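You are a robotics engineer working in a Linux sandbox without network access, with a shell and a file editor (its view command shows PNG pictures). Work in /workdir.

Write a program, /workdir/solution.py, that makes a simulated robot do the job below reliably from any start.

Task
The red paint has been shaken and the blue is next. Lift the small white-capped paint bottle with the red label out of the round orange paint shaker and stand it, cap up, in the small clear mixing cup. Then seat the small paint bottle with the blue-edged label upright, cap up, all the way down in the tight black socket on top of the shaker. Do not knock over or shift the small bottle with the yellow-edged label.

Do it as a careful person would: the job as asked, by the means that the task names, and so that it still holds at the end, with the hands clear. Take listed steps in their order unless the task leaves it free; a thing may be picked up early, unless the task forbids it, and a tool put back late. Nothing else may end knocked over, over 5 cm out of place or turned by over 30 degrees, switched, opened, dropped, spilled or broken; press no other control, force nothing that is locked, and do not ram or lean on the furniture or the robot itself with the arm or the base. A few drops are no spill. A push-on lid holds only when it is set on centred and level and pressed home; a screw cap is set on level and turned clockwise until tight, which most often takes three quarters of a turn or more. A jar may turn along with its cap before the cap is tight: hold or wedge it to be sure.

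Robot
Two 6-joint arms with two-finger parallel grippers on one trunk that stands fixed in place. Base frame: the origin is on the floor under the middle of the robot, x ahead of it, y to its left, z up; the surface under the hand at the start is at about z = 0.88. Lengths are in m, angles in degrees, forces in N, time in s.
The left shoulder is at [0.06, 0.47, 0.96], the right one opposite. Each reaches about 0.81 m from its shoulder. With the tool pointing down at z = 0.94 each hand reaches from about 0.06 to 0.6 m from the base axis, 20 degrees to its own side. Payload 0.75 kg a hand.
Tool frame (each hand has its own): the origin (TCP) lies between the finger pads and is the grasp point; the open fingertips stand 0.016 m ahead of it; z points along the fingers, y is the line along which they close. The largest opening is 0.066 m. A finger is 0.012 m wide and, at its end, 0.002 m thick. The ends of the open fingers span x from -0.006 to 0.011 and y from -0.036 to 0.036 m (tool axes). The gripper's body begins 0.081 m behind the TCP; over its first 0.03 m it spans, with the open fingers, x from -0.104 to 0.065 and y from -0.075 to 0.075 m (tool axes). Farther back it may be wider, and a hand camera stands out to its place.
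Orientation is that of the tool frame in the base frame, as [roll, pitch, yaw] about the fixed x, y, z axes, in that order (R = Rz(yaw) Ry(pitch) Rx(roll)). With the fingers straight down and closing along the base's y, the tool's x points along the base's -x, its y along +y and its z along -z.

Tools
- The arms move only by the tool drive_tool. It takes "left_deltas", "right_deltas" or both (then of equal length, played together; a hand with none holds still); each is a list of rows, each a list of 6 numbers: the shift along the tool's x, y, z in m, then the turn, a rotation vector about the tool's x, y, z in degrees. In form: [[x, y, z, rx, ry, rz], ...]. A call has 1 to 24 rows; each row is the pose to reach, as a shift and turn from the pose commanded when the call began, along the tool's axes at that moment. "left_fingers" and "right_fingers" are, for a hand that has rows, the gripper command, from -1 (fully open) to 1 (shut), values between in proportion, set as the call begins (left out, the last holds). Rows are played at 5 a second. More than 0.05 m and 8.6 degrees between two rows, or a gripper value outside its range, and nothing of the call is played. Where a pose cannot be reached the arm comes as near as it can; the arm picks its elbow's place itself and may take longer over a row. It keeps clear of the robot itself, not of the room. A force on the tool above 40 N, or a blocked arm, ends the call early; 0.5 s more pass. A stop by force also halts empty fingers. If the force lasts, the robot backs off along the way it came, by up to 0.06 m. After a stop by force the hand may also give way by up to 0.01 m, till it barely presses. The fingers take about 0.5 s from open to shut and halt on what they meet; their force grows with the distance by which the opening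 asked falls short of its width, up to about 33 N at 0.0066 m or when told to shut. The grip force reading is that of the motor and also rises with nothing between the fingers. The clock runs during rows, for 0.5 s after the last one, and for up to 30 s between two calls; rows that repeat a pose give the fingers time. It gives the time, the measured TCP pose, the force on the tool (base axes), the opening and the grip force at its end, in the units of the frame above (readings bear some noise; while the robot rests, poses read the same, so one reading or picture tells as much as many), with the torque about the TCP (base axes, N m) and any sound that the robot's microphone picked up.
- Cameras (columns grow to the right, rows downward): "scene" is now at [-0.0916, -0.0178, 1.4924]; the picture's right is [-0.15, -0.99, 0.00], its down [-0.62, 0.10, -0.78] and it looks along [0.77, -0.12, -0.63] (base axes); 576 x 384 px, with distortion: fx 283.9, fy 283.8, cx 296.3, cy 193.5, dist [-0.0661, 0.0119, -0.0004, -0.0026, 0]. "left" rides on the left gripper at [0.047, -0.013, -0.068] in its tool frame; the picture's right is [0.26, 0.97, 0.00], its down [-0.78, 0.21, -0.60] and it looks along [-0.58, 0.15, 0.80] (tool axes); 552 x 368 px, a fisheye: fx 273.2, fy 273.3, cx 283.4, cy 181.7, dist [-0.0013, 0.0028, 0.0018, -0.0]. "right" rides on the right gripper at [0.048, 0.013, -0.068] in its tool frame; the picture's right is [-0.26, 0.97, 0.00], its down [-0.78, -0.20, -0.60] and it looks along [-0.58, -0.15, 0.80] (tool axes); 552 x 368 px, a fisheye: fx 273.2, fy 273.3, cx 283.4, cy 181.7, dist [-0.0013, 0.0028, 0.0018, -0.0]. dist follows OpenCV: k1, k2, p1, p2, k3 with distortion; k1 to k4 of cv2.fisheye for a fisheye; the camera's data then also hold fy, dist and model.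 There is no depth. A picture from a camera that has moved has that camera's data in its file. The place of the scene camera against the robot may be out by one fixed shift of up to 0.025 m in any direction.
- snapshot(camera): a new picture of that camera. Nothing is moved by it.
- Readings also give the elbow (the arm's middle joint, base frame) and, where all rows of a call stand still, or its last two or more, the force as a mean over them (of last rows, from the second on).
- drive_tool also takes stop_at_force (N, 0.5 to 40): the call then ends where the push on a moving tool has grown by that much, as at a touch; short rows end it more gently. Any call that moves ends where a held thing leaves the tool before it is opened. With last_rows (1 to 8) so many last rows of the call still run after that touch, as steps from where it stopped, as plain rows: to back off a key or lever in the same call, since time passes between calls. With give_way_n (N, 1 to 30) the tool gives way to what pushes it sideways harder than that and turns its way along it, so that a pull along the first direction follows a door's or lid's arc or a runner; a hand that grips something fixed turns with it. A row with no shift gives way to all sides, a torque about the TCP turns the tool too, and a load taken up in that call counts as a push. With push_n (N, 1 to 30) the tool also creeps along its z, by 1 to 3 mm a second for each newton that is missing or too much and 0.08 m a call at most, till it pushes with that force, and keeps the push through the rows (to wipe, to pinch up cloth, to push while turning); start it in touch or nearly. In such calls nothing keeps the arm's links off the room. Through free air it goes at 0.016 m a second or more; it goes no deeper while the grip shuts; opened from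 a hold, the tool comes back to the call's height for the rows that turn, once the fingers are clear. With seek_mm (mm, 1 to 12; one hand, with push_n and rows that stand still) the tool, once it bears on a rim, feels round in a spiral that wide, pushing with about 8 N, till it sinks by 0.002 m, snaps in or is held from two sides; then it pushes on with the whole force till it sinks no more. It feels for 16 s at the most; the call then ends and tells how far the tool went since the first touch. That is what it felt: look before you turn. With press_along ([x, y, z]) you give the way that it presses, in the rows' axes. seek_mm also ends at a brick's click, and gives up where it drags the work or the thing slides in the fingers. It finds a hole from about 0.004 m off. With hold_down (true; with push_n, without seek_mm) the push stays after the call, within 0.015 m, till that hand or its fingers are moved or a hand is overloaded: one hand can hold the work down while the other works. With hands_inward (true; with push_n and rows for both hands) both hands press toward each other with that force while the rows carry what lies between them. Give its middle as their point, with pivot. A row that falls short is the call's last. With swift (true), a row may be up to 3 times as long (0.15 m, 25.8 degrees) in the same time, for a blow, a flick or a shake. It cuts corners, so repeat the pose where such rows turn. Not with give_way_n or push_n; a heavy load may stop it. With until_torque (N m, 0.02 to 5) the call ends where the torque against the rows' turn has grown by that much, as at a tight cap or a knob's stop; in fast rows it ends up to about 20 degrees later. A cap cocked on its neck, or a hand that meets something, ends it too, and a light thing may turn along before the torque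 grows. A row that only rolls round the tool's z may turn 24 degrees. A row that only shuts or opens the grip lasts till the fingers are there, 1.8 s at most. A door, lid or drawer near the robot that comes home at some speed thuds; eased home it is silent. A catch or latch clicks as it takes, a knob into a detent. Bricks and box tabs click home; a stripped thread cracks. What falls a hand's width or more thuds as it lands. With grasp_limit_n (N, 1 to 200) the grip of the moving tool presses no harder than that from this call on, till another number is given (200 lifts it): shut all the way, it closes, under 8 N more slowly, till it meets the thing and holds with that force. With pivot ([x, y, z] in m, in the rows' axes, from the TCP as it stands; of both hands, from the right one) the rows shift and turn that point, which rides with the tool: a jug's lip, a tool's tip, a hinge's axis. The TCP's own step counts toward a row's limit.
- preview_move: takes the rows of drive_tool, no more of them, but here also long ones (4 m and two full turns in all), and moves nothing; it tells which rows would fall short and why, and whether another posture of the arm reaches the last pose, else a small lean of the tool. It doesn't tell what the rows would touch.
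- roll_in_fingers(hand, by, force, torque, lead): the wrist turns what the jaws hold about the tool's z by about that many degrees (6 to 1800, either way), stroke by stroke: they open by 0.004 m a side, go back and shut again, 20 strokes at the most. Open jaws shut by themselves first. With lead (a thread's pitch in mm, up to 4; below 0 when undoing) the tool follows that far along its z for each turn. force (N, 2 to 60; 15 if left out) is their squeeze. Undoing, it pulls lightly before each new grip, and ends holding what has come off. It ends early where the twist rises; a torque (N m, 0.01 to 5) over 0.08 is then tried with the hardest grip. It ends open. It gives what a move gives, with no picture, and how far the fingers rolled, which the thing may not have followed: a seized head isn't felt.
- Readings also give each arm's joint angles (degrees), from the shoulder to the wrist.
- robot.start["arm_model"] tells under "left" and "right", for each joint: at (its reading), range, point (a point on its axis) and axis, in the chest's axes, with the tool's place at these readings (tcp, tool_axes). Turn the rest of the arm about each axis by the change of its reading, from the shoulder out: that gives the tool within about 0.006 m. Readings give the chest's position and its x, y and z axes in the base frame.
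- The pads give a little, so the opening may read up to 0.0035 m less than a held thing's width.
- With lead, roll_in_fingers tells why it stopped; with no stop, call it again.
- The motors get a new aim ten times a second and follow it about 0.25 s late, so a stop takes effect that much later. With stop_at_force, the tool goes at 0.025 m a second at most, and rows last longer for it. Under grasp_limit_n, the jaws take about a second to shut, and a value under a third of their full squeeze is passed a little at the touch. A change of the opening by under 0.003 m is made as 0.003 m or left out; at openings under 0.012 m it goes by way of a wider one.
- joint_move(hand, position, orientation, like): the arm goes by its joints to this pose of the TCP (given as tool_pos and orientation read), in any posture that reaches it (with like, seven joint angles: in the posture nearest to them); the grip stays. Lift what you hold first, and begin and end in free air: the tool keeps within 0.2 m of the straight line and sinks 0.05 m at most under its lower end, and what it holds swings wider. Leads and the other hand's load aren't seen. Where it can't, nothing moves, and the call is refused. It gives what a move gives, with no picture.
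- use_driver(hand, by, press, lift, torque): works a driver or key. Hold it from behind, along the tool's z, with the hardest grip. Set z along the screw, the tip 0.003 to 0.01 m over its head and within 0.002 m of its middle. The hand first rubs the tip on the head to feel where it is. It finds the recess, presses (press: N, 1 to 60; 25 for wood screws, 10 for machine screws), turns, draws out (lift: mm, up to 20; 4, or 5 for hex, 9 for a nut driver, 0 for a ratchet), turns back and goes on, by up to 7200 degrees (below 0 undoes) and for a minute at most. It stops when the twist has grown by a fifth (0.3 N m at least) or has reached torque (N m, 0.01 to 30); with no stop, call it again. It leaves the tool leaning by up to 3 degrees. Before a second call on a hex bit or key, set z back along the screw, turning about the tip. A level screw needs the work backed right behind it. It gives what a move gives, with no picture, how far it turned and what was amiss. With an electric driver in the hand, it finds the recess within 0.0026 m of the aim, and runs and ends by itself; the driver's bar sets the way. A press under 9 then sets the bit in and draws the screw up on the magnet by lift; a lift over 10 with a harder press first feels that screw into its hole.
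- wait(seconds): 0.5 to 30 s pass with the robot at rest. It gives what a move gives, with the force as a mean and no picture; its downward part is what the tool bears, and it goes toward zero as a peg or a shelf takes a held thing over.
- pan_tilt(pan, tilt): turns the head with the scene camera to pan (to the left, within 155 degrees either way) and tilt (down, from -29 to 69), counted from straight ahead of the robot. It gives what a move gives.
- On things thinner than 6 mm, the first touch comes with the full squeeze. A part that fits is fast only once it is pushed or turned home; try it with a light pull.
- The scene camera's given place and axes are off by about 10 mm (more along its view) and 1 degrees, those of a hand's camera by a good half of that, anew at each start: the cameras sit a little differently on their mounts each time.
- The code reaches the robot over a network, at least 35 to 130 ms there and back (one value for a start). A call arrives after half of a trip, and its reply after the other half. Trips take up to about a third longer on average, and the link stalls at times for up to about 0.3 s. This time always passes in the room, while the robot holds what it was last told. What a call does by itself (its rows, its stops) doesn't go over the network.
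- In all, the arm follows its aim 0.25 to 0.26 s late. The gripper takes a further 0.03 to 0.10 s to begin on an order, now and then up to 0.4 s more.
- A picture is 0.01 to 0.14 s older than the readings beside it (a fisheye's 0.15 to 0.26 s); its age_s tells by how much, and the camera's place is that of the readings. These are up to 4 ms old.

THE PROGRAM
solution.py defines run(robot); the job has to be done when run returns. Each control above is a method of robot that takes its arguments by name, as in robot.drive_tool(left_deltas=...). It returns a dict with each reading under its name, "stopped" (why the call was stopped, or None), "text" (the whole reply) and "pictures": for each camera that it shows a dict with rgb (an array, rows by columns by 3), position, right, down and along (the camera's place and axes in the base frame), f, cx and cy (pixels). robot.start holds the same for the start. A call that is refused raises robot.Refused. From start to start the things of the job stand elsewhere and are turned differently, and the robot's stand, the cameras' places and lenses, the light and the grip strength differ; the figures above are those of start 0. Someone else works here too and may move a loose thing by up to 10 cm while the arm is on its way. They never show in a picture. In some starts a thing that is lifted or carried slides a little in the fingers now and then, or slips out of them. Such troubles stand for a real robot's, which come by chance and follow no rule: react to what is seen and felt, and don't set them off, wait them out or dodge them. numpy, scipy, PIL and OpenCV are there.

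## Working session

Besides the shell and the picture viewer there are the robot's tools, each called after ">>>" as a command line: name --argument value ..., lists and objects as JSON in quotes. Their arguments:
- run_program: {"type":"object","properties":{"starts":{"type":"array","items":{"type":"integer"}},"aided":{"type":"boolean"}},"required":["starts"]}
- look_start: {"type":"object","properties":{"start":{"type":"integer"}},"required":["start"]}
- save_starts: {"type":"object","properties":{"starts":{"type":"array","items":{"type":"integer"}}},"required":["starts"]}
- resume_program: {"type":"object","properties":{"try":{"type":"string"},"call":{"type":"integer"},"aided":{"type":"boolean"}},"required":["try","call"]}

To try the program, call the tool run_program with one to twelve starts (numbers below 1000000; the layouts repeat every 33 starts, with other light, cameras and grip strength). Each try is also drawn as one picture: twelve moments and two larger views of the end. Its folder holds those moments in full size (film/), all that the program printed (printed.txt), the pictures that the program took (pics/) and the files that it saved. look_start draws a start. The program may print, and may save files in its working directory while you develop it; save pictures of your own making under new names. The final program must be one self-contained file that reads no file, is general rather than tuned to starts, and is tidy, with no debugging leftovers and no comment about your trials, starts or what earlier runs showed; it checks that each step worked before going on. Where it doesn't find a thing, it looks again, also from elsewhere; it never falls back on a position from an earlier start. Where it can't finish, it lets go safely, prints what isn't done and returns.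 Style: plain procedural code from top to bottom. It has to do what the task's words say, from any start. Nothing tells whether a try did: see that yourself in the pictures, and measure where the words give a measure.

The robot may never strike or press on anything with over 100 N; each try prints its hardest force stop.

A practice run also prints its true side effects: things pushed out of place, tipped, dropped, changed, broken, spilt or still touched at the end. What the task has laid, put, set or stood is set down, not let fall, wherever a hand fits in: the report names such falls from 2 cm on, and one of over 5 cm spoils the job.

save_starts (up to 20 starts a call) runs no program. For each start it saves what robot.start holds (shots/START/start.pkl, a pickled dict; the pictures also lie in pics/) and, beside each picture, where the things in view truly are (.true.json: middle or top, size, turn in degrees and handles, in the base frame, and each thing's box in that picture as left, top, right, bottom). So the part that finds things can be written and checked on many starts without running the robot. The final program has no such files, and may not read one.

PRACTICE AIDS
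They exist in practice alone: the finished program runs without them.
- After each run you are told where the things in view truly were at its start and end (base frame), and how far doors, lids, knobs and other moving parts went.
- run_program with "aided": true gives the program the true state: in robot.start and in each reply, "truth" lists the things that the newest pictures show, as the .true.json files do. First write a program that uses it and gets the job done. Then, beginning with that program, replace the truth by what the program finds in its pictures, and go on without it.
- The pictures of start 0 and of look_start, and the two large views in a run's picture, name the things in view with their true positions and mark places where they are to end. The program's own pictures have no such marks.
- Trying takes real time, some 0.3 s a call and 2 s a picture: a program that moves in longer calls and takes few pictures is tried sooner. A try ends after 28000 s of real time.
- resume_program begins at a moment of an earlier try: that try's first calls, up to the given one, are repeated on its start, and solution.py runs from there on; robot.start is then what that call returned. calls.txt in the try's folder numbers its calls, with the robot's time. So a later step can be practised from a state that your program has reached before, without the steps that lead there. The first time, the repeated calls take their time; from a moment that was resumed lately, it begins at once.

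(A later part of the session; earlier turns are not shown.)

```bash
cd /workdir && cat mk.sh && wc -l src/*.py && cat src/a_head.py src/b_vision.py
```

```text
cd /workdir; cat src/{a_head,b_vision,c_arm,d_estimate,e_plan,f_task,z_debug}.py > solution.py; python3 -c "exec(open('solution.py').read())"
   52 src/a_head.py
  302 src/b_vision.py
  148 src/c_arm.py
  224 src/d_estimate.py
  152 src/e_plan.py
   72 src/e_test.py
  270 src/f_task.py
   52 src/z_debug.py
 1272 total
"""Moves the red paint bottle from the shaker to the mixing cup, then seats the blue one.

Everything on the bench is round, so each thing is found by fitting its outline in the
pictures.  The same fits calibrate the arm and its camera while the job goes on.
Lengths are in m and angles in radians, unless a name or a comment says otherwise.
"""
from types import SimpleNamespace

import cv2
import numpy as np
from scipy.spatial.transform import Rotation

UP = np.array([0.0, 0.0, 1.0])
BENCH = 0.88
SEAT = BENCH + 0.071        # floor of the shaker's socket
CUP_FLOOR = BENCH + 0.004


def round_shape(profile, rings, body):
    """A body of revolution, given in mm from the foot up.

    profile: (height, radius, colour within the outline at this corner, and on the side above it);
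    None leaves that piece of the outline out.  rings: (height, radius, colour above the ring) of
    circles that show as edges.  body: a colour, and heights at which the side has it.
    """
    return SimpleNamespace(profile=np.array([row[:2] for row in profile]) / 1000,
                           corners=[row[2] for row in profile], sides=[row[3] for row in profile],
                           rings=[(z / 1000, r / 1000, colour) for z, r, colour in rings],
                           colour=body[0], heights=np.array(body[1]) / 1000)


BOTTLE = round_shape([(0, 13, 'not pale', 'any'), (31.5, 13.15, None, 'any'), (45.6, 13.3, 'any', 'any'),
                      (52.4, 8.9, None, 'any'), (78, 8.5, None, None)],
                     [(31.5, 13.15, 'pale'), (78, 8.5, 'any')], ('pale', (36, 42, 48, 58, 66, 74)))
SHAKER = round_shape([(0, 56.6, 'dark', None), (4, 56.6, None, 'orange'), (46, 46.6, 'orange', 'orange'),
                      (53, 44.8, 'orange', 'orange'), (58.2, 40, 'orange', 'orange'), (60.9, 32, 'orange', None),
                      (62, 8, None, None), (66.5, 8, None, None), (66.6, 15.8, 'dark', 'dark'),
                      (77.3, 19.7, 'dark', 'dark'), (78.9, 17.6, 'dark', None)], [], ('orange', (15, 30, 45, 55)))
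CUP = round_shape([(0, 20.2, 'any', 'any'), (50, 26.2, None, None)], [(50, 26.2, 'any')],
                  ('pale', (8, 18, 28, 38, 46)))
CAN = round_shape([(0, 33, 'any', 'any'), (148, 33.3, None, None), (178, 14, None, None), (197, 6, None, None)],
                  [], ('not wood', (20, 60, 100, 140, 160)))

# Edges of a finger near its tip, in the tool frame, with y counted outward from the pad.
FINGER_EDGES = np.array([[(14.7, 17.9, -20), (7.4, 2.2, 16)], [(4, 0, 15.9), (-1.2, 0, 15.9)],
                         [(-2.9, 0.1, 14), (-16.7, 4, -24)]]) / 1000


class Trouble(Exception):
    """A step did not work out."""


# ---------------------------------------------------------------- geometry

def turn(vector):
    return cv2.Rodrigues(np.asarray(vector, float))[0]


def turn_vector(matrix):
    return Rotation.from_matrix(matrix).as_rotvec()


def unit(v):
    return v / (np.linalg.norm(v, axis=-1, keepdims=True) + 1e-12)


def nearest_rotation(matrix):
    u, _, v = np.linalg.svd(np.asarray(matrix, float))
    return u @ v


def frame_on(axis):
    """A rotation whose third column is the axis."""
    helper = np.eye(3)[0] if abs(axis[0]) < 0.9 else np.eye(3)[1]
    second = unit(np.cross(axis, helper))
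    return np.column_stack([np.cross(second, axis), second, axis])


def angle_between(a, b):
    return np.arccos(np.clip(np.dot(unit(a), unit(b)), -1, 1))


def flat_distance(a, b):
    return float(np.hypot(a[0] - b[0], a[1] - b[1]))


# ---------------------------------------------------------------- pictures

def make_view(picture):
    """A picture with its camera and the images that the searches need."""
    rgb = cv2.GaussianBlur(picture['rgb'].astype(np.float32) / 255, (0, 0), 0.7)
    mix = np.array([[33, 33, 33], [90, -90, 0], [45, 45, -90]], np.float32)
    view = SimpleNamespace(
        p=np.array(picture['position'], float), lens=picture, rgb=rgb, opponent=rgb @ mix.T,
        R=nearest_rotation(np.column_stack([picture['right'], picture['down'], picture['along']])),
        masked=np.zeros(rgb.shape[:2], np.uint8))
    view.colours = colour_classes(rgb)
    return view


def colour_classes(rgb):
    """How pale, orange, red, blue and yellow each pixel is, judged against the bench's wood."""
    total = rgb.sum(2) + 0.05
    warm, green = (rgb[..., 0] - rgb[..., 2]) / total, rgb[..., 1] / total
    wood = (warm > 0.11) & (warm < 0.3) & (green > 0.305) & (total > 0.8) & (rgb[..., 0] < 0.97)
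    if wood.sum() > 2000:
        tint = np.median(rgb[wood], axis=0)
        rgb = rgb * (np.array([0.71, 0.58, 0.39], np.float32) / tint) * (tint.sum() / 1.68)
        total = rgb.sum(2) + 0.05
        warm, green = (rgb[..., 0] - rgb[..., 2]) / total, rgb[..., 1] / total

    def ramp(value, zero, one):
        return np.clip((value - zero) / (one - zero), 0, 1).astype(np.float32)

    pale = ramp(warm, 0.15, 0.10) * ramp(warm, -0.12, -0.06) * ramp(total, 0.6, 0.9)
    return {'pale': pale, 'not pale': 1 - pale, 'dark': ramp(total / np.median(total), 0.62, 0.42),
            'orange': ramp(warm, 0.24, 0.32) * ramp(green, 0.31, 0.29) * ramp(green, 0.17, 0.21),
            'red': ramp(warm, 0.24, 0.34) * ramp(green, 0.23, 0.19),
            'blue': ramp(warm, -0.03, -0.13),
            'yellow': ramp(warm, 0.21, 0.29) * ramp(green, 0.32, 0.345),
            'not wood': 1 - ramp(abs(warm - 0.185), 0.09, 0.06) * ramp(green, 0.29, 0.31)}


def project(view, points):
    q = (points - view.p) @ view.R
    lens, k = view.lens, view.lens['dist']
    if lens['model'] == 'fisheye':
        r = np.hypot(q[..., 0], q[..., 1]) + 1e-12
        t = np.arctan2(r, q[..., 2])
        t2 = t * t
        scale = t * (1 + t2 * (k[0] + t2 * (k[1] + t2 * (k[2] + t2 * k[3])))) / r
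        x, y = q[..., 0] * scale, q[..., 1] * scale
    else:
        depth = np.maximum(q[..., 2], 1e-3)
        a, b = q[..., 0] / depth, q[..., 1] / depth
        r2 = np.minimum(a * a + b * b, 3)
        scale = 1 + r2 * (k[0] + r2 * (k[1] + r2 * k[4]))
        x = a * scale + 2 * k[2] * a * b + k[3] * (r2 + 2 * a * a)
        y = b * scale + k[2] * (r2 + 2 * b * b) + 2 * k[3] * a * b
    return np.stack([lens['f'] * x + lens['cx'], lens['fy'] * y + lens['cy']], -1)


def sample(image, pixels, how=cv2.INTER_LINEAR):
    """The image's values at an array of (column, row) places of any shape."""
    flat = pixels.reshape(-1, 2).astype(np.float32)
    grid = np.resize(flat, (len(flat) // 1024 + 1, 1024, 2))
    values = cv2.remap(image, grid, None, how, borderMode=cv2.BORDER_REPLICATE)
    return values.reshape((-1,) + image.shape[2:])[:len(flat)].reshape(pixels.shape[:-1] + image.shape[2:])


def in_sight(view, pixels):
    height, width = view.masked.shape
    inside = (pixels > 3).all(-1) & (pixels < [width - 4, height - 4]).all(-1)
    return inside & (sample(view.masked, pixels, cv2.INTER_NEAREST) == 0)


def image_normals(view, points, tangents):
    pixels = project(view, points)
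    along = unit(project(view, points + 1e-4 * tangents) - pixels)
    return pixels, np.stack([-along[..., 1], along[..., 0]], -1)


def nearest_edges(view, pixels, normals, reach, inner=()):
    """Looks along each normal for an edge, best one with the named colour behind it.

    Gives where the edges are and how much each counts.
    """
    steps = np.arange(-reach - 1, reach + 1.01, 0.5)
    line = pixels[:, None] + normals[:, None] * steps[:, None]
    along = normals[:, None, ::-1] * [1, -1]
    colours = sum(sample(view.opponent, line + k * along, cv2.INTER_CUBIC) for k in (-1.5, 0, 1.5)) / 3
    slope = np.linalg.norm(colours[:, 2:] - colours[:, :-2], axis=2)
    before, middle, after = slope[:, :-2], slope[:, 1:-1], slope[:, 2:]
    steps, fitting = steps[2:-2], np.ones(middle.shape)
    for name in set(inner) - {'any'}:
        rows = inner == name
        fitting[rows] = 0.15 + 0.85 * sample(view.colours[name], line[rows, 2:-2] - 2 * normals[rows, None])
    merit = np.minimum(middle, 6 + 0.1 * middle) * np.exp(-(steps / reach) ** 2) * fitting
    merit *= (middle >= before) & (middle > after)
    best = np.arange(len(pixels)), merit.argmax(1)
    bend = np.minimum(before[best] - 2 * middle[best] + after[best], -1e-6)
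    found = merit[best] > 0.7
    shift = found * (steps[best[1]] + 0.25 * (before[best] - after[best]) / bend)
    return pixels + normals * shift[:, None], found * np.minimum(middle[best] / 5, 1) * np.minimum(2 * fitting[best], 1)


# ---------------------------------------------------------------- round things in a picture

def covered(points, eye, solids):
    """Which points are hidden from the eye by solids, each given as (shape, foot, axis)."""
    path = points[:, None] + unit(eye - points)[:, None] * np.geomspace(0.002, 0.25, 48)[:, None]
    hidden = np.zeros(len(points), bool)
    for shape, foot, axis in solids:
        height = (path - foot) @ axis
        radius = np.linalg.norm(path - foot - height[..., None] * axis, axis=2)
        hidden |= (radius < np.interp(height, *shape.profile.T, left=0, right=0) - 0.0003).any(1)
    return hidden


def outline(view, shape, foot, axis, spacing):
    """The edges of a shape that the camera sees, so many pixels apart.

    Gives their points, tangents (whose image normals point outward) and inner colours.
    """
    frame = frame_on(axis)
    eye = (view.p - foot) @ frame
    away, bearing = np.hypot(eye[0], eye[1]), np.arctan2(eye[1], eye[0])
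    step = spacing * np.linalg.norm(eye - [0, 0, 0.04]) / view.lens['f']
    rise = np.diff(shape.profile, axis=0)
    faces = np.vstack([(-1, 0), unit(rise[:, ::-1] * [-1, 1]), (1, 0)])      # normals as (up, out)
    pieces = []

    def spatial(up, out, a):
        return np.column_stack([out * np.cos(a), out * np.sin(a), up + 0 * a])

    def add_circle(z, r, colour, outward, faces=None):
        a = np.linspace(0, 2 * np.pi, max(8, int(5 * r / step)), endpoint=False)
        if faces is not None:
            facing = faces[:, :1] * (eye[2] - z) + faces[:, 1:] * (away * np.cos(a) - r)
            a = a[facing[0] * facing[1] < 0]
        a = a + bearing
        pieces.append((spatial(z, r, a), spatial(0, 1, a + np.pi / 2), spatial(*outward, a), [colour] * len(a)))

    for i, (z, r) in enumerate(shape.profile):
        if shape.corners[i]:
            add_circle(z, r, shape.corners[i], faces[i] + faces[i + 1], faces[i:i + 2])
        if shape.sides[i]:
            grazing = (r + rise[i, 1] / rise[i, 0] * (eye[2] - z)) / (away + 1e-9)
            for a in bearing + np.array([-1, 1]) * np.arccos(grazing) if abs(grazing) < 1 else ():
                line = spatial(*rise[i], a)[0]
                count = int(np.linalg.norm(np.cross(line, unit(eye - spatial(z, r, a)[0]))) / step + 0.5)
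                t, a = (np.arange(count) + 0.5) / max(count, 1), np.full(count, a)
                pieces.append((spatial(z, r, a) + t[:, None] * line, unit(spatial(*rise[i], a)),
                               spatial(*faces[i + 1], a), [shape.sides[i]] * count))
    for z, r, colour in shape.rings:
        add_circle(z, r, colour, (-1, 0))
    points, tangents, outward, colours = (np.concatenate(part) for part in zip(*pieces))
    tangents *= np.where((np.cross(points - eye, tangents) * outward).sum(1) < 0, -1, 1)[:, None]
    points, tangents = points @ frame.T + foot, tangents @ frame.T
    facing = ~covered(points, view.p, [(shape, foot, axis)])
    return points[facing], tangents[facing], colours[facing]


def surface(view, shape, foot, axis, heights, bearings=(-0.8, -0.3, 0.3, 0.8)):
    """Points on the side of a shape that faces the camera."""
    toward = unit(np.cross(axis, np.cross(view.p - foot, axis)))
    across = np.cross(axis, toward)
    return np.array([foot + z * axis + np.interp(z, *shape.profile.T) * (np.cos(a) * toward + np.sin(a) * across)
                     for z in heights for a in bearings])


def search(view, shape, centre, radius, axes=(UP,), solids=(), count=3):
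    """The likeliest poses of a shape whose foot is level with centre and within radius of it.

    Gives (score, foot, axis), best first; the score is 1 for a perfect match.
    """
    smooth = cv2.GaussianBlur(view.opponent, (0, 0), 0.8)
    slopes = [cv2.Sobel(smooth, cv2.CV_32F, *order) / 8 for order in ((1, 0), (0, 1))]
    distance = np.linalg.norm(view.p - centre)
    tile = min(2 * radius, 0.25 * distance)
    ticks = np.linspace(-tile / 2, tile / 2, int(tile * view.lens['f'] / distance / 1.7) + 2)
    shifts = np.stack(np.meshgrid(ticks, ticks, [0.0]), -1).reshape(-1, 3)
    tiles = int(np.ceil(2 * radius / tile - 1e-6))
    offsets = (np.arange(tiles) - (tiles - 1) / 2) * tile
    found = []
    for middle in centre + np.stack(np.meshgrid(offsets, offsets, [0.0]), -1).reshape(-1, 3):
        if flat_distance(middle, centre) > radius + tile / 2:
            continue
        for axis in axes:
            marks = surface(view, shape, middle, axis, shape.heights)
            marks = marks[~covered(marks, view.p, solids)]
            pixels = project(view, marks + shifts[:, None])
            seen = in_sight(view, pixels) if len(marks) else np.zeros((len(shifts), 0), bool)
            if not seen.any():
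                continue
            match = (sample(view.colours[shape.colour], pixels) * seen).sum(1) / np.maximum(seen.sum(1), 8)
            feet, match = middle + shifts[match > 0.35], match[match > 0.35]
            if not len(feet):
                continue
            points, tangents, _ = outline(view, shape, middle, axis, 3)
            keep = np.linspace(0, len(points) - 1, min(len(points), 70)).astype(int)
            least = 0.6 * len(keep)
            keep = keep[~covered(points[keep], view.p, solids)]
            if len(keep) < 10:
                continue
            normals = image_normals(view, points[keep], tangents[keep])[1]
            pixels = project(view, points[keep] - middle + feet[:, None])
            seen = in_sight(view, pixels)
            dx, dy = (sample(slope, pixels) for slope in slopes)
            across = np.linalg.norm(dx * normals[:, :1] + dy * normals[:, 1:], axis=2)
            along = np.linalg.norm(dy * normals[:, :1] - dx * normals[:, 1:], axis=2)
            edge = np.maximum(across - along, 0) / (across + along + 1.0)
            score = 1.5 * match * (edge * seen).sum(1) / np.maximum(seen.sum(1), least)
            found += [(score[i], feet[i], axis) for i in np.argsort(-score)[:40]]
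    best = []
    for candidate in sorted(found, key=lambda c: -c[0]):
        middle = candidate[1] + 0.035 * candidate[2]
        if len(best) < count and all(flat_distance(middle, f + 0.035 * a) > 0.02 for _, f, a in best):
            best.append(candidate)
    return best


def fit(view, shape, foot, axis, solids=(), spread=(0.015, 0.08), reaches=(5, 4, 3, 2, 2)):
    """Refines a pose on the picture's edges; spread tells how far it may shift and tilt.

    Gives the foot, the axis, their covariance (shift, then tilt) and the share of the
    visible outline that lies on an edge; or None if too little of the shape is in sight.
    """
    frame, start, x = frame_on(axis), foot + 0.04 * axis, np.zeros(5)
    prior = np.diag(1 / np.repeat(spread, [3, 2]) ** 2)

    def pose(x):
        rotation = turn(frame[:, :2] @ x[3:]) @ frame
        return start + x[:3] - 0.04 * rotation[:, 2], rotation

    def misses(x):
        foot, rotation = pose(x)
        return ((project(view, local @ rotation.T + foot) - edges) * normals).sum(1)

    for reach in reaches:
        foot, rotation = pose(x)
        points, tangents, colours = outline(view, shape, foot, rotation[:, 2], 2.5)
        pixels, normals = image_normals(view, points, tangents)
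        seen = in_sight(view, pixels) & ~covered(points, view.p, solids)
        if seen.sum() < max(16, 0.25 * len(seen)):
            return None
        local, normals = (points[seen] - foot) @ rotation, normals[seen]
        edges, strength = nearest_edges(view, pixels[seen], normals, reach, colours[seen])
        for _ in range(3):
            miss = misses(x)
            jacobian = np.column_stack([(misses(x + 1e-5 * e) - miss) / 1e-5 for e in np.eye(5)])
            weight = strength / (1 + (3 * miss / reach) ** 2) ** 2
            information = jacobian.T @ (jacobian * weight[:, None])
            x = x - np.linalg.solve(information + prior, jacobian.T @ (weight * miss) + prior @ x)
    foot, rotation = pose(x)
    return SimpleNamespace(foot=foot, axis=rotation[:, 2], seen=seen.mean(),
                           covariance=np.linalg.inv(information + 0.01 * prior),
                           quality=np.mean((abs(misses(x)) < 0.8) & (strength > 0.3)))


def label_colour(view, foot, axis, solids=()):
    """'red', 'blue' or 'yellow' by the label's coloured edges, or None if they don't show."""
    bands = [surface(view, BOTTLE, foot, axis, heights, np.linspace(-0.9, 0.9, 9))
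             for heights in ((0.001, 0.002, 0.003), (0.0285, 0.0297, 0.031))]
    shares = dict(red=0.0, blue=0.0, yellow=0.0)
    for points in bands:
        pixels = project(view, points)
        seen = (in_sight(view, pixels) & ~covered(points, view.p, solids)).reshape(3, -1)
        for name in shares:
            shares[name] += (sample(view.colours[name], pixels).reshape(3, -1) * seen).max(0).mean()
    first, second = sorted(shares, key=shares.get, reverse=True)[:2]
    return first if shares[first] > 0.15 + 2 * shares[second] else None
```

```bash
cd /workdir && cat src/c_arm.py src/d_estimate.py
```

```text
# ---------------------------------------------------------------- the arms

JOINTS = [0, 1, 3, 4, 5, 6]                             # the third reading is no joint
FRICTION = np.radians([0.13, 0.95, 0.33, 0.3, 0.35, 0.35])      # how far each joint trails its aim
OPEN = 0.066


def make_arm(start, hand, first):
    """An arm's model and state; its calibration takes the estimate's entries from first on."""
    model, chest = start['arm_model'][hand], np.array(start['chest position'])
    arm = SimpleNamespace(
        hand=hand, zero=np.radians(model['at'])[JOINTS], limits=np.radians(model['range'])[JOINTS].T,
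        axes=unit(np.array(model['axis'], float)[JOINTS]), points=np.array(model['point'])[JOINTS] + chest,
        tcp=np.array(model['tcp']) + chest, tool=nearest_rotation(np.transpose(model['tool_axes'])),
        offsets=slice(first, first + 6), camera_turn=slice(first + 6, first + 9),
        lag=np.array([FRICTION, -FRICTION]), camera=None, mount=None, held=None)
    arm.shoulder = arm.points[1]
    take_readings(arm, start)
    arm.aim, arm.last_look = read_pose(start, hand), arm.q
    return arm


def forward(arm, q):
    """The tool's position and rotation at these joint angles, and the Jacobian."""
    rotation, shift, axes, points = np.eye(3), np.zeros(3), [], []
    for axis, point, angle in zip(arm.axes, arm.points, q - arm.zero):
        axes.append(rotation @ axis)
        points.append(rotation @ point + shift)
        rotation = rotation @ turn(axis * angle)
        shift = points[-1] - rotation @ point
    tcp, axes = rotation @ arm.tcp + shift, np.array(axes)
    return tcp, rotation @ arm.tool, np.vstack([np.cross(axes, tcp - np.array(points)).T, axes.T])


def inverse(arm, p, R, q):
    """The joint angles near q that come closest to a pose, and whether they reach it."""
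    scale = np.array([1, 1, 1, 0.2, 0.2, 0.2])
    for _ in range(25):
        tcp, tool, jacobian = forward(arm, q)
        miss, jacobian = np.r_[p - tcp, turn_vector(R @ tool.T)] * scale, jacobian * scale[:, None]
        if miss @ miss < 1e-10:
            break
        step = np.linalg.solve(jacobian.T @ jacobian + (1e-7 + 0.05 * miss @ miss) * np.eye(6), jacobian.T @ miss)
        q = np.clip(q + step * min(1, 0.4 / abs(step).max()), *arm.limits)
    return q, miss @ miss < 1e-7


def read_pose(reply, hand):
    rotation = Rotation.from_euler('xyz', reply[hand + '_orientation'], degrees=True)
    return np.array(reply[hand + '_tool_pos'], float), rotation.as_matrix()


def take_readings(arm, reply):
    rough = np.radians(reply[arm.hand + '_joint angles'])[JOINTS]
    arm.q = inverse(arm, *read_pose(reply, arm.hand), rough)[0]
    arm.gap = reply[arm.hand + '_finger_gap']


def true_joints(w, arm):
    return arm.q + w.x[arm.offsets]


def tool_pose(w, arm):
    """Where the tool truly is, by the readings and the calibration."""
    return forward(arm, true_joints(w, arm))[:2]


def tool_rotation(heading, pitch):
    """The tool pointing along a heading, pitched down, with its fingers closing level."""
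    z = np.array([np.cos(heading) * np.cos(pitch), np.sin(heading) * np.cos(pitch), -np.sin(pitch)])
    y = np.array([-np.sin(heading), np.cos(heading), 0.0])
    return np.column_stack([np.cross(y, z), y, z])


def heading_to(arm, point):
    return np.arctan2(point[1] - arm.shoulder[1], point[0] - arm.shoulder[0])


def between(a, b, step, turn_step=0.1):
    """Evenly spaced poses that lead from pose a to pose b."""
    shift, twist = b[0] - a[0], turn_vector(b[1] @ a[1].T)
    count = int(max(np.linalg.norm(shift) / step, np.linalg.norm(twist) / turn_step)) + 1
    return [(a[0] + shift * k / count, turn(twist * k / count) @ a[1]) for k in range(1, count + 1)]


def send(w, arm, aims, **options):
    """Plays a list of commanded poses; gives why it was stopped, or None."""
    origin, axes = arm.aim
    rows = [np.r_[(p - origin) @ axes, np.degrees(turn_vector(axes.T @ R))].tolist() for p, R in aims]
    reply = w.robot.drive_tool(**{arm.hand + '_deltas': rows}, **options)
    take_readings(arm, reply)
    arm.aim = read_pose(reply, arm.hand) if reply['stopped'] else aims[-1]
    return reply['stopped']


def follow(w, arm, poses, touching=False):
    """Leads the tool through true poses, aiming each joint ahead by what its friction takes.

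    Gives why it was stopped, or None.
    """
    begin = q = arm.q
    middle, half = arm.lag.mean(0), (arm.lag[0] - arm.lag[1]) / 2
    aims, sense = [arm.aim], np.zeros(6)
    for p, R in poses:
        goal = inverse(arm, p, R, q + w.x[arm.offsets])[0] - w.x[arm.offsets]
        moving = abs(goal - q) > np.radians(0.06)
        sense = np.where(moving, np.sign(goal - q), sense)
        q = goal
        command = q - middle + half * sense
        aims += between(aims[-1], forward(arm, command)[:2], 0.048, 0.14)
    aims = aims[1:] + [aims[-1]]
    for first in range(0, len(aims), 24):
        stopped = send(w, arm, aims[first:first + 24])
        if stopped:
            return stopped
    if not touching:
        for j in np.flatnonzero((sense != 0) & (abs(q - begin) > np.radians(0.15))):
            side = int(sense[j] > 0)
            arm.lag[side, j] += 0.5 * np.clip(arm.q[j] - command[j] - arm.lag[side, j], -0.02, 0.02)
    return None


def move(w, arm, p, R, step=0.03, touching=False):
    return follow(w, arm, between(tool_pose(w, arm), (p, R), step), touching)


def relax(w, arm, **options):
    """Takes the strain off the joints, so that the tool stays where it is."""
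    rest = forward(arm, arm.q - arm.lag.mean(0))[:2]
    return send(w, arm, between(arm.aim, rest, 0.048, 0.14) + [rest], **options)


def set_fingers(w, arm, gap):
    relax(w, arm, **{arm.hand + '_fingers': float(np.clip(1 - 2 * gap / OPEN, -1, 1))})


def settle(w, arm, p, R, point=np.zeros(3), within=0.0008, tries=6):
    """Moves until a point that rides with the tool is where this pose puts it; gives the miss."""
    for _ in range(tries):
        here, axes = tool_pose(w, arm)
        miss = (p + R @ point - here - axes @ point) * [1, 1, 0.5]
        if np.linalg.norm(miss) < within and np.linalg.norm(turn_vector(R @ axes.T)) < 0.02:
            break
        move(w, arm, p, R, 0.012)
    here, axes = tool_pose(w, arm)
    return p + R @ point - here - axes @ point


# ---------------------------------------------------------------- the estimate
# One Kalman filter holds each arm's joint offsets and camera turn, and where the things stand.

def make_world(robot):
    arms = {hand: make_arm(robot.start, hand, 9 * i) for i, hand in enumerate(('right', 'left'))}
    spread = np.radians([1.0, 1.2, 1.5, 2.5, 2.5, 2.5, 0.5, 0.5, 0.5] * 2)
    return SimpleNamespace(robot=robot, arms=arms, things={}, x=np.zeros(18), P=np.diag(spread ** 2))


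def forget_place(w, name, foot, spread):
    index = w.things[name].index
    w.x[index] = foot[:2]
    w.P[index, :] = w.P[:, index] = 0
    w.P[index, index] = spread ** 2 * np.eye(2)


def put(w, name, shape, foot, spread, axis=UP, named=False):
    """Enters a thing at a place, known to within spread; named: it is sure which thing it is."""
    if name not in w.things:
        w.things[name] = SimpleNamespace(shape=shape, index=slice(len(w.x), len(w.x) + 2))
        w.x, w.P = np.pad(w.x, (0, 2)), np.pad(w.P, (0, 2))
    thing = w.things[name]
    thing.z, thing.axis, thing.known, thing.named = foot[2], axis, True, named
    forget_place(w, name, foot, spread)


def place_of(w, name):
    return np.r_[w.x[w.things[name].index], w.things[name].z]


def solids_but(w, *names):
    """The known things as (shape, foot, axis), without those named."""
    return [(thing.shape, place_of(w, name), thing.axis)
            for name, thing in w.things.items() if thing.known and name not in names]


def camera_pose(arm, x):
    p, R = forward(arm, arm.q + x[arm.offsets])[:2]
    R = R @ turn(x[arm.camera_turn])
    return p + R @ arm.mount[0], R @ arm.mount[1]


def finger_edges(gap, camera_y):
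    """Points along both fingers' visible edges, with tangents that have the finger on one side."""
    points, tangents = [], []
    for side in (-1, 1):
        for k, (a, b) in enumerate((FINGER_EDGES + [0, gap / 2, 0]) * [1, side, 1]):
            if k == 0 or gap / 2 - side * camera_y > 0.008:
                count = 6 if k == 1 else 14
                points.append(np.linspace(a, b, count + 2)[1:-1])
                tangents.append(np.tile(unit(b - a) * side, (count, 1)))
    return np.vstack(points), np.vstack(tangents)


def find_mount(arm, view):
    """Where the camera truly sits on the hand, from the open fingers; None if they aren't clear."""
    nominal_p, nominal_R = view.p, view.R = arm.camera
    points, tangents = finger_edges(arm.gap, nominal_p[1])
    normals = image_normals(view, points, tangents)[1]
    light = np.log(cv2.GaussianBlur(view.opponent[..., 0], (0, 0), 1.5) + 10)
    ticks = np.arange(-21, 22, 1.5) / 1000
    shifts = np.stack(np.meshgrid(ticks, ticks, ticks), -1).reshape(-1, 3)
    pixels = project(view, points - shifts[:, None])
    contrast = sample(light, pixels + 4 * normals) - sample(light, pixels - 4 * normals)
    x = np.r_[shifts[np.clip(contrast, -0.5, 0.5).mean(1).argmax()], 0, 0, 0]
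    prior = np.diag(1 / np.repeat([0.01, 0.01], 3) ** 2)

    def misses(x):
        view.p, view.R = nominal_p + x[:3], turn(x[3:]) @ nominal_R
        return ((project(view, points) - edges) * normals).sum(1)

    view.p = nominal_p + x[:3]
    for reach in (7, 5, 3, 2):
        pixels, normals = image_normals(view, points, tangents)
        edges, strength = nearest_edges(view, pixels, normals, reach)
        for _ in range(3):
            jacobian = np.column_stack([(misses(x + 1e-5 * e) - misses(x)) / 1e-5 for e in np.eye(6)])
            miss = misses(x)
            weight = strength / (1 + (3 * miss / reach) ** 2)
            x = x - np.linalg.solve(jacobian.T @ (jacobian * weight[:, None]) + prior,
                                    jacobian.T @ (weight * miss) + prior @ x)
        miss = misses(x)
    return (view.p, view.R) if np.mean((abs(miss) < 0.8) & (strength > 0.5)) > 0.75 else None


def mask_fingers(w, arm, view):
    p, R = tool_pose(w, arm)
    tips = FINGER_EDGES.reshape(-1, 3)
    roots = np.array([(0.022, 0.034, -0.05), (0.022, 0, -0.05), (-0.026, 0.004, -0.05), (-0.026, 0.034, -0.05)])
    for side in (-1, 1):
        corners = (np.vstack([tips, roots]) + [0, arm.gap / 2, 0]) * [1, side, 1]
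        hull = cv2.convexHull(project(view, corners @ R.T + p).astype(np.int32))
        cv2.fillConvexPoly(view.masked, hull, 1)
    view.masked = cv2.dilate(view.masked, np.ones((7, 7), np.uint8))


def hand_view(w, arm):
    """A picture from the resting hand, with the camera where the estimate has it."""
    relax(w, arm)
    picture = w.robot.snapshot(camera=arm.hand)['pictures'][arm.hand]
    view = make_view(picture)
    if arm.camera is None:
        p, R = forward(arm, arm.q)[:2]
        arm.camera = (view.p - p) @ R, R.T @ view.R
    if arm.mount is None:
        arm.mount = find_mount(arm, view)
        if arm.mount is None:
            return None
    travel = abs(arm.q - arm.last_look)
    w.P[arm.offsets, arm.offsets] += np.diag((np.radians(0.03) + 0.006 * travel + 0.003 * travel.max()) ** 2)
    arm.last_look = arm.q
    view.arm = arm
    view.p, view.R = camera_pose(arm, w.x)
    mask_fingers(w, arm, view)
    return view


def absorb(w, view, name, seen):
    """Corrects the estimate by a fit of an upright thing; False if the two can't be squared."""
    arm, thing, tilts = view.arm, w.things[name], frame_on(seen.axis)[:, :2]
    middle = seen.foot + 0.04 * seen.axis
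    sight, distance = unit(middle - view.p), np.linalg.norm(middle - view.p)
    noise = 0.5 * seen.covariance + np.diag([(0.0002 + 0.002 * distance) ** 2] * 3 + [0.008 ** 2] * 2)
    noise[:3, :3] += np.eye(3) * 0.003 ** 2 * (thing.shape is CAN) + np.outer(sight, sight) * (0.012 * distance) ** 2

    def surprise(x):
        p, R = camera_pose(arm, x)
        back = view.R @ R.T
        expected = back @ (np.r_[x[thing.index], thing.z + 0.04] - p) + view.p
        return np.r_[middle - expected, np.cross(back @ UP, seen.axis) @ tilts]

    x = w.x.copy()
    for _ in range(3):
        now, H = surprise(x), np.zeros((5, len(x)))
        for i in np.r_[arm.offsets, arm.camera_turn, thing.index]:
            H[:, i] = (now - surprise(x + 1e-5 * np.eye(len(x))[i])) / 1e-5
        innovation, S = now + H @ (x - w.x), H @ w.P @ H.T + noise
        gain = w.P @ H.T @ np.linalg.inv(S)
        x = w.x + gain @ innovation
    chi = innovation @ np.linalg.solve(S, innovation)
    note('absorb', name, 'chi %.1f q %.2f seen %.2f d %.2f' % (chi, seen.quality, seen.seen, distance), (innovation * [1e3, 1e3, 1e3, 57, 57]).round(1))  # DEBUG
    if chi > 25:
        return False
    w.x, w.P = x, w.P - gain @ S @ gain.T
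    view.p, view.R = camera_pose(arm, x)
    return True


def held_solids(w, arm):
    if arm.held is None:
        return []
    p, R = tool_pose(w, arm)
    return [(BOTTLE, p + R @ arm.held.foot, R @ arm.held.axis)]


def share_in_sight(view, shape, foot, axis, solids):
    points = outline(view, shape, foot, axis, 4)[0]
    return np.mean(in_sight(view, project(view, points)) & ~covered(points, view.p, solids))


def locate(w, view, name, radius):
    """Finds an upright thing in a hand's picture: at its known place, or within radius of it."""
    thing, expected, arm = w.things[name], place_of(w, name), view.arm
    doubt = np.sqrt(w.P[thing.index, thing.index].trace())
    doubt += 0.3 * np.sqrt(w.P[arm.offsets, arm.offsets].trace()) * np.linalg.norm(expected - view.p)
    near = float(np.clip(doubt, 0.008, 0.06))
    solids = [s for s in solids_but(w, name) if s[0] is not CUP or thing.z == CUP_FLOOR] + held_solids(w, arm)
    for score, foot, axis in search(view, thing.shape, expected, max(near, radius), solids=solids):
        seen = fit(view, thing.shape, foot, axis, solids) if score > 0.3 else None
        note('cand', name, radius, 'score %.2f' % score, foot.round(3), seen and round(seen.quality, 2), seen and thing.shape is BOTTLE and label_colour(view, seen.foot, seen.axis, solids))  # DEBUG
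        if seen is None or seen.quality < 0.6:
            continue
        if thing.shape is BOTTLE:
            colour = label_colour(view, seen.foot, seen.axis, solids)
            if colour != name and (colour or radius or not thing.named):
                continue
        if not absorb(w, view, name, seen):
            if seen.quality < 0.7 or seen.seen < 0.5:
                continue
            before = w.x.copy(), w.P.copy()
            forget_place(w, name, seen.foot, 0.03)
            if not absorb(w, view, name, seen):
                w.x, w.P = before
                continue
        thing.named = True
        return True
    return False


def look(w, arm, wanted=None):
    """Takes a picture and updates the upright things in it; gives the view and their names.

    The wanted thing, and any that should be in plain sight and isn't, is looked for as far
    off as someone may have moved it.
    """
    view = hand_view(w, arm)
    if view is None:
        return None, []
    debug_save(w, view)  # DEBUG
    names = sorted((n for n, thing in w.things.items() if thing.known and thing.axis is UP),
                   key=lambda n: n != 'shaker')
    found = [n for n in names if locate(w, view, n, 0.0)]
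    for name in names:
        thing = w.things[name]
        if name not in found and thing.shape is not CAN and thing.z == BENCH:
            solids = solids_but(w, name) + held_solids(w, arm)
            if name == wanted or share_in_sight(view, thing.shape, place_of(w, name), UP, solids) > 0.6:
                found += [name] * locate(w, view, name, 0.13)
    debug_view(w, view, found)  # DEBUG
    return view, found


def scene_view(w, pan=0.0, tilt=42.0):
    """A picture from the head; once the shaker is known, it tells the camera's shift."""
    w.robot.pan_tilt(pan=pan, tilt=tilt)
    w.robot.wait(seconds=0.5)
    view = make_view(w.robot.snapshot(camera='scene')['pictures']['scene'])
    if 'shaker' in w.things:
        for score, foot, _ in search(view, SHAKER, place_of(w, 'shaker'), 0.07, count=1):
            if score > 0.45:
                view.p = view.p + place_of(w, 'shaker') - foot
    return view
```

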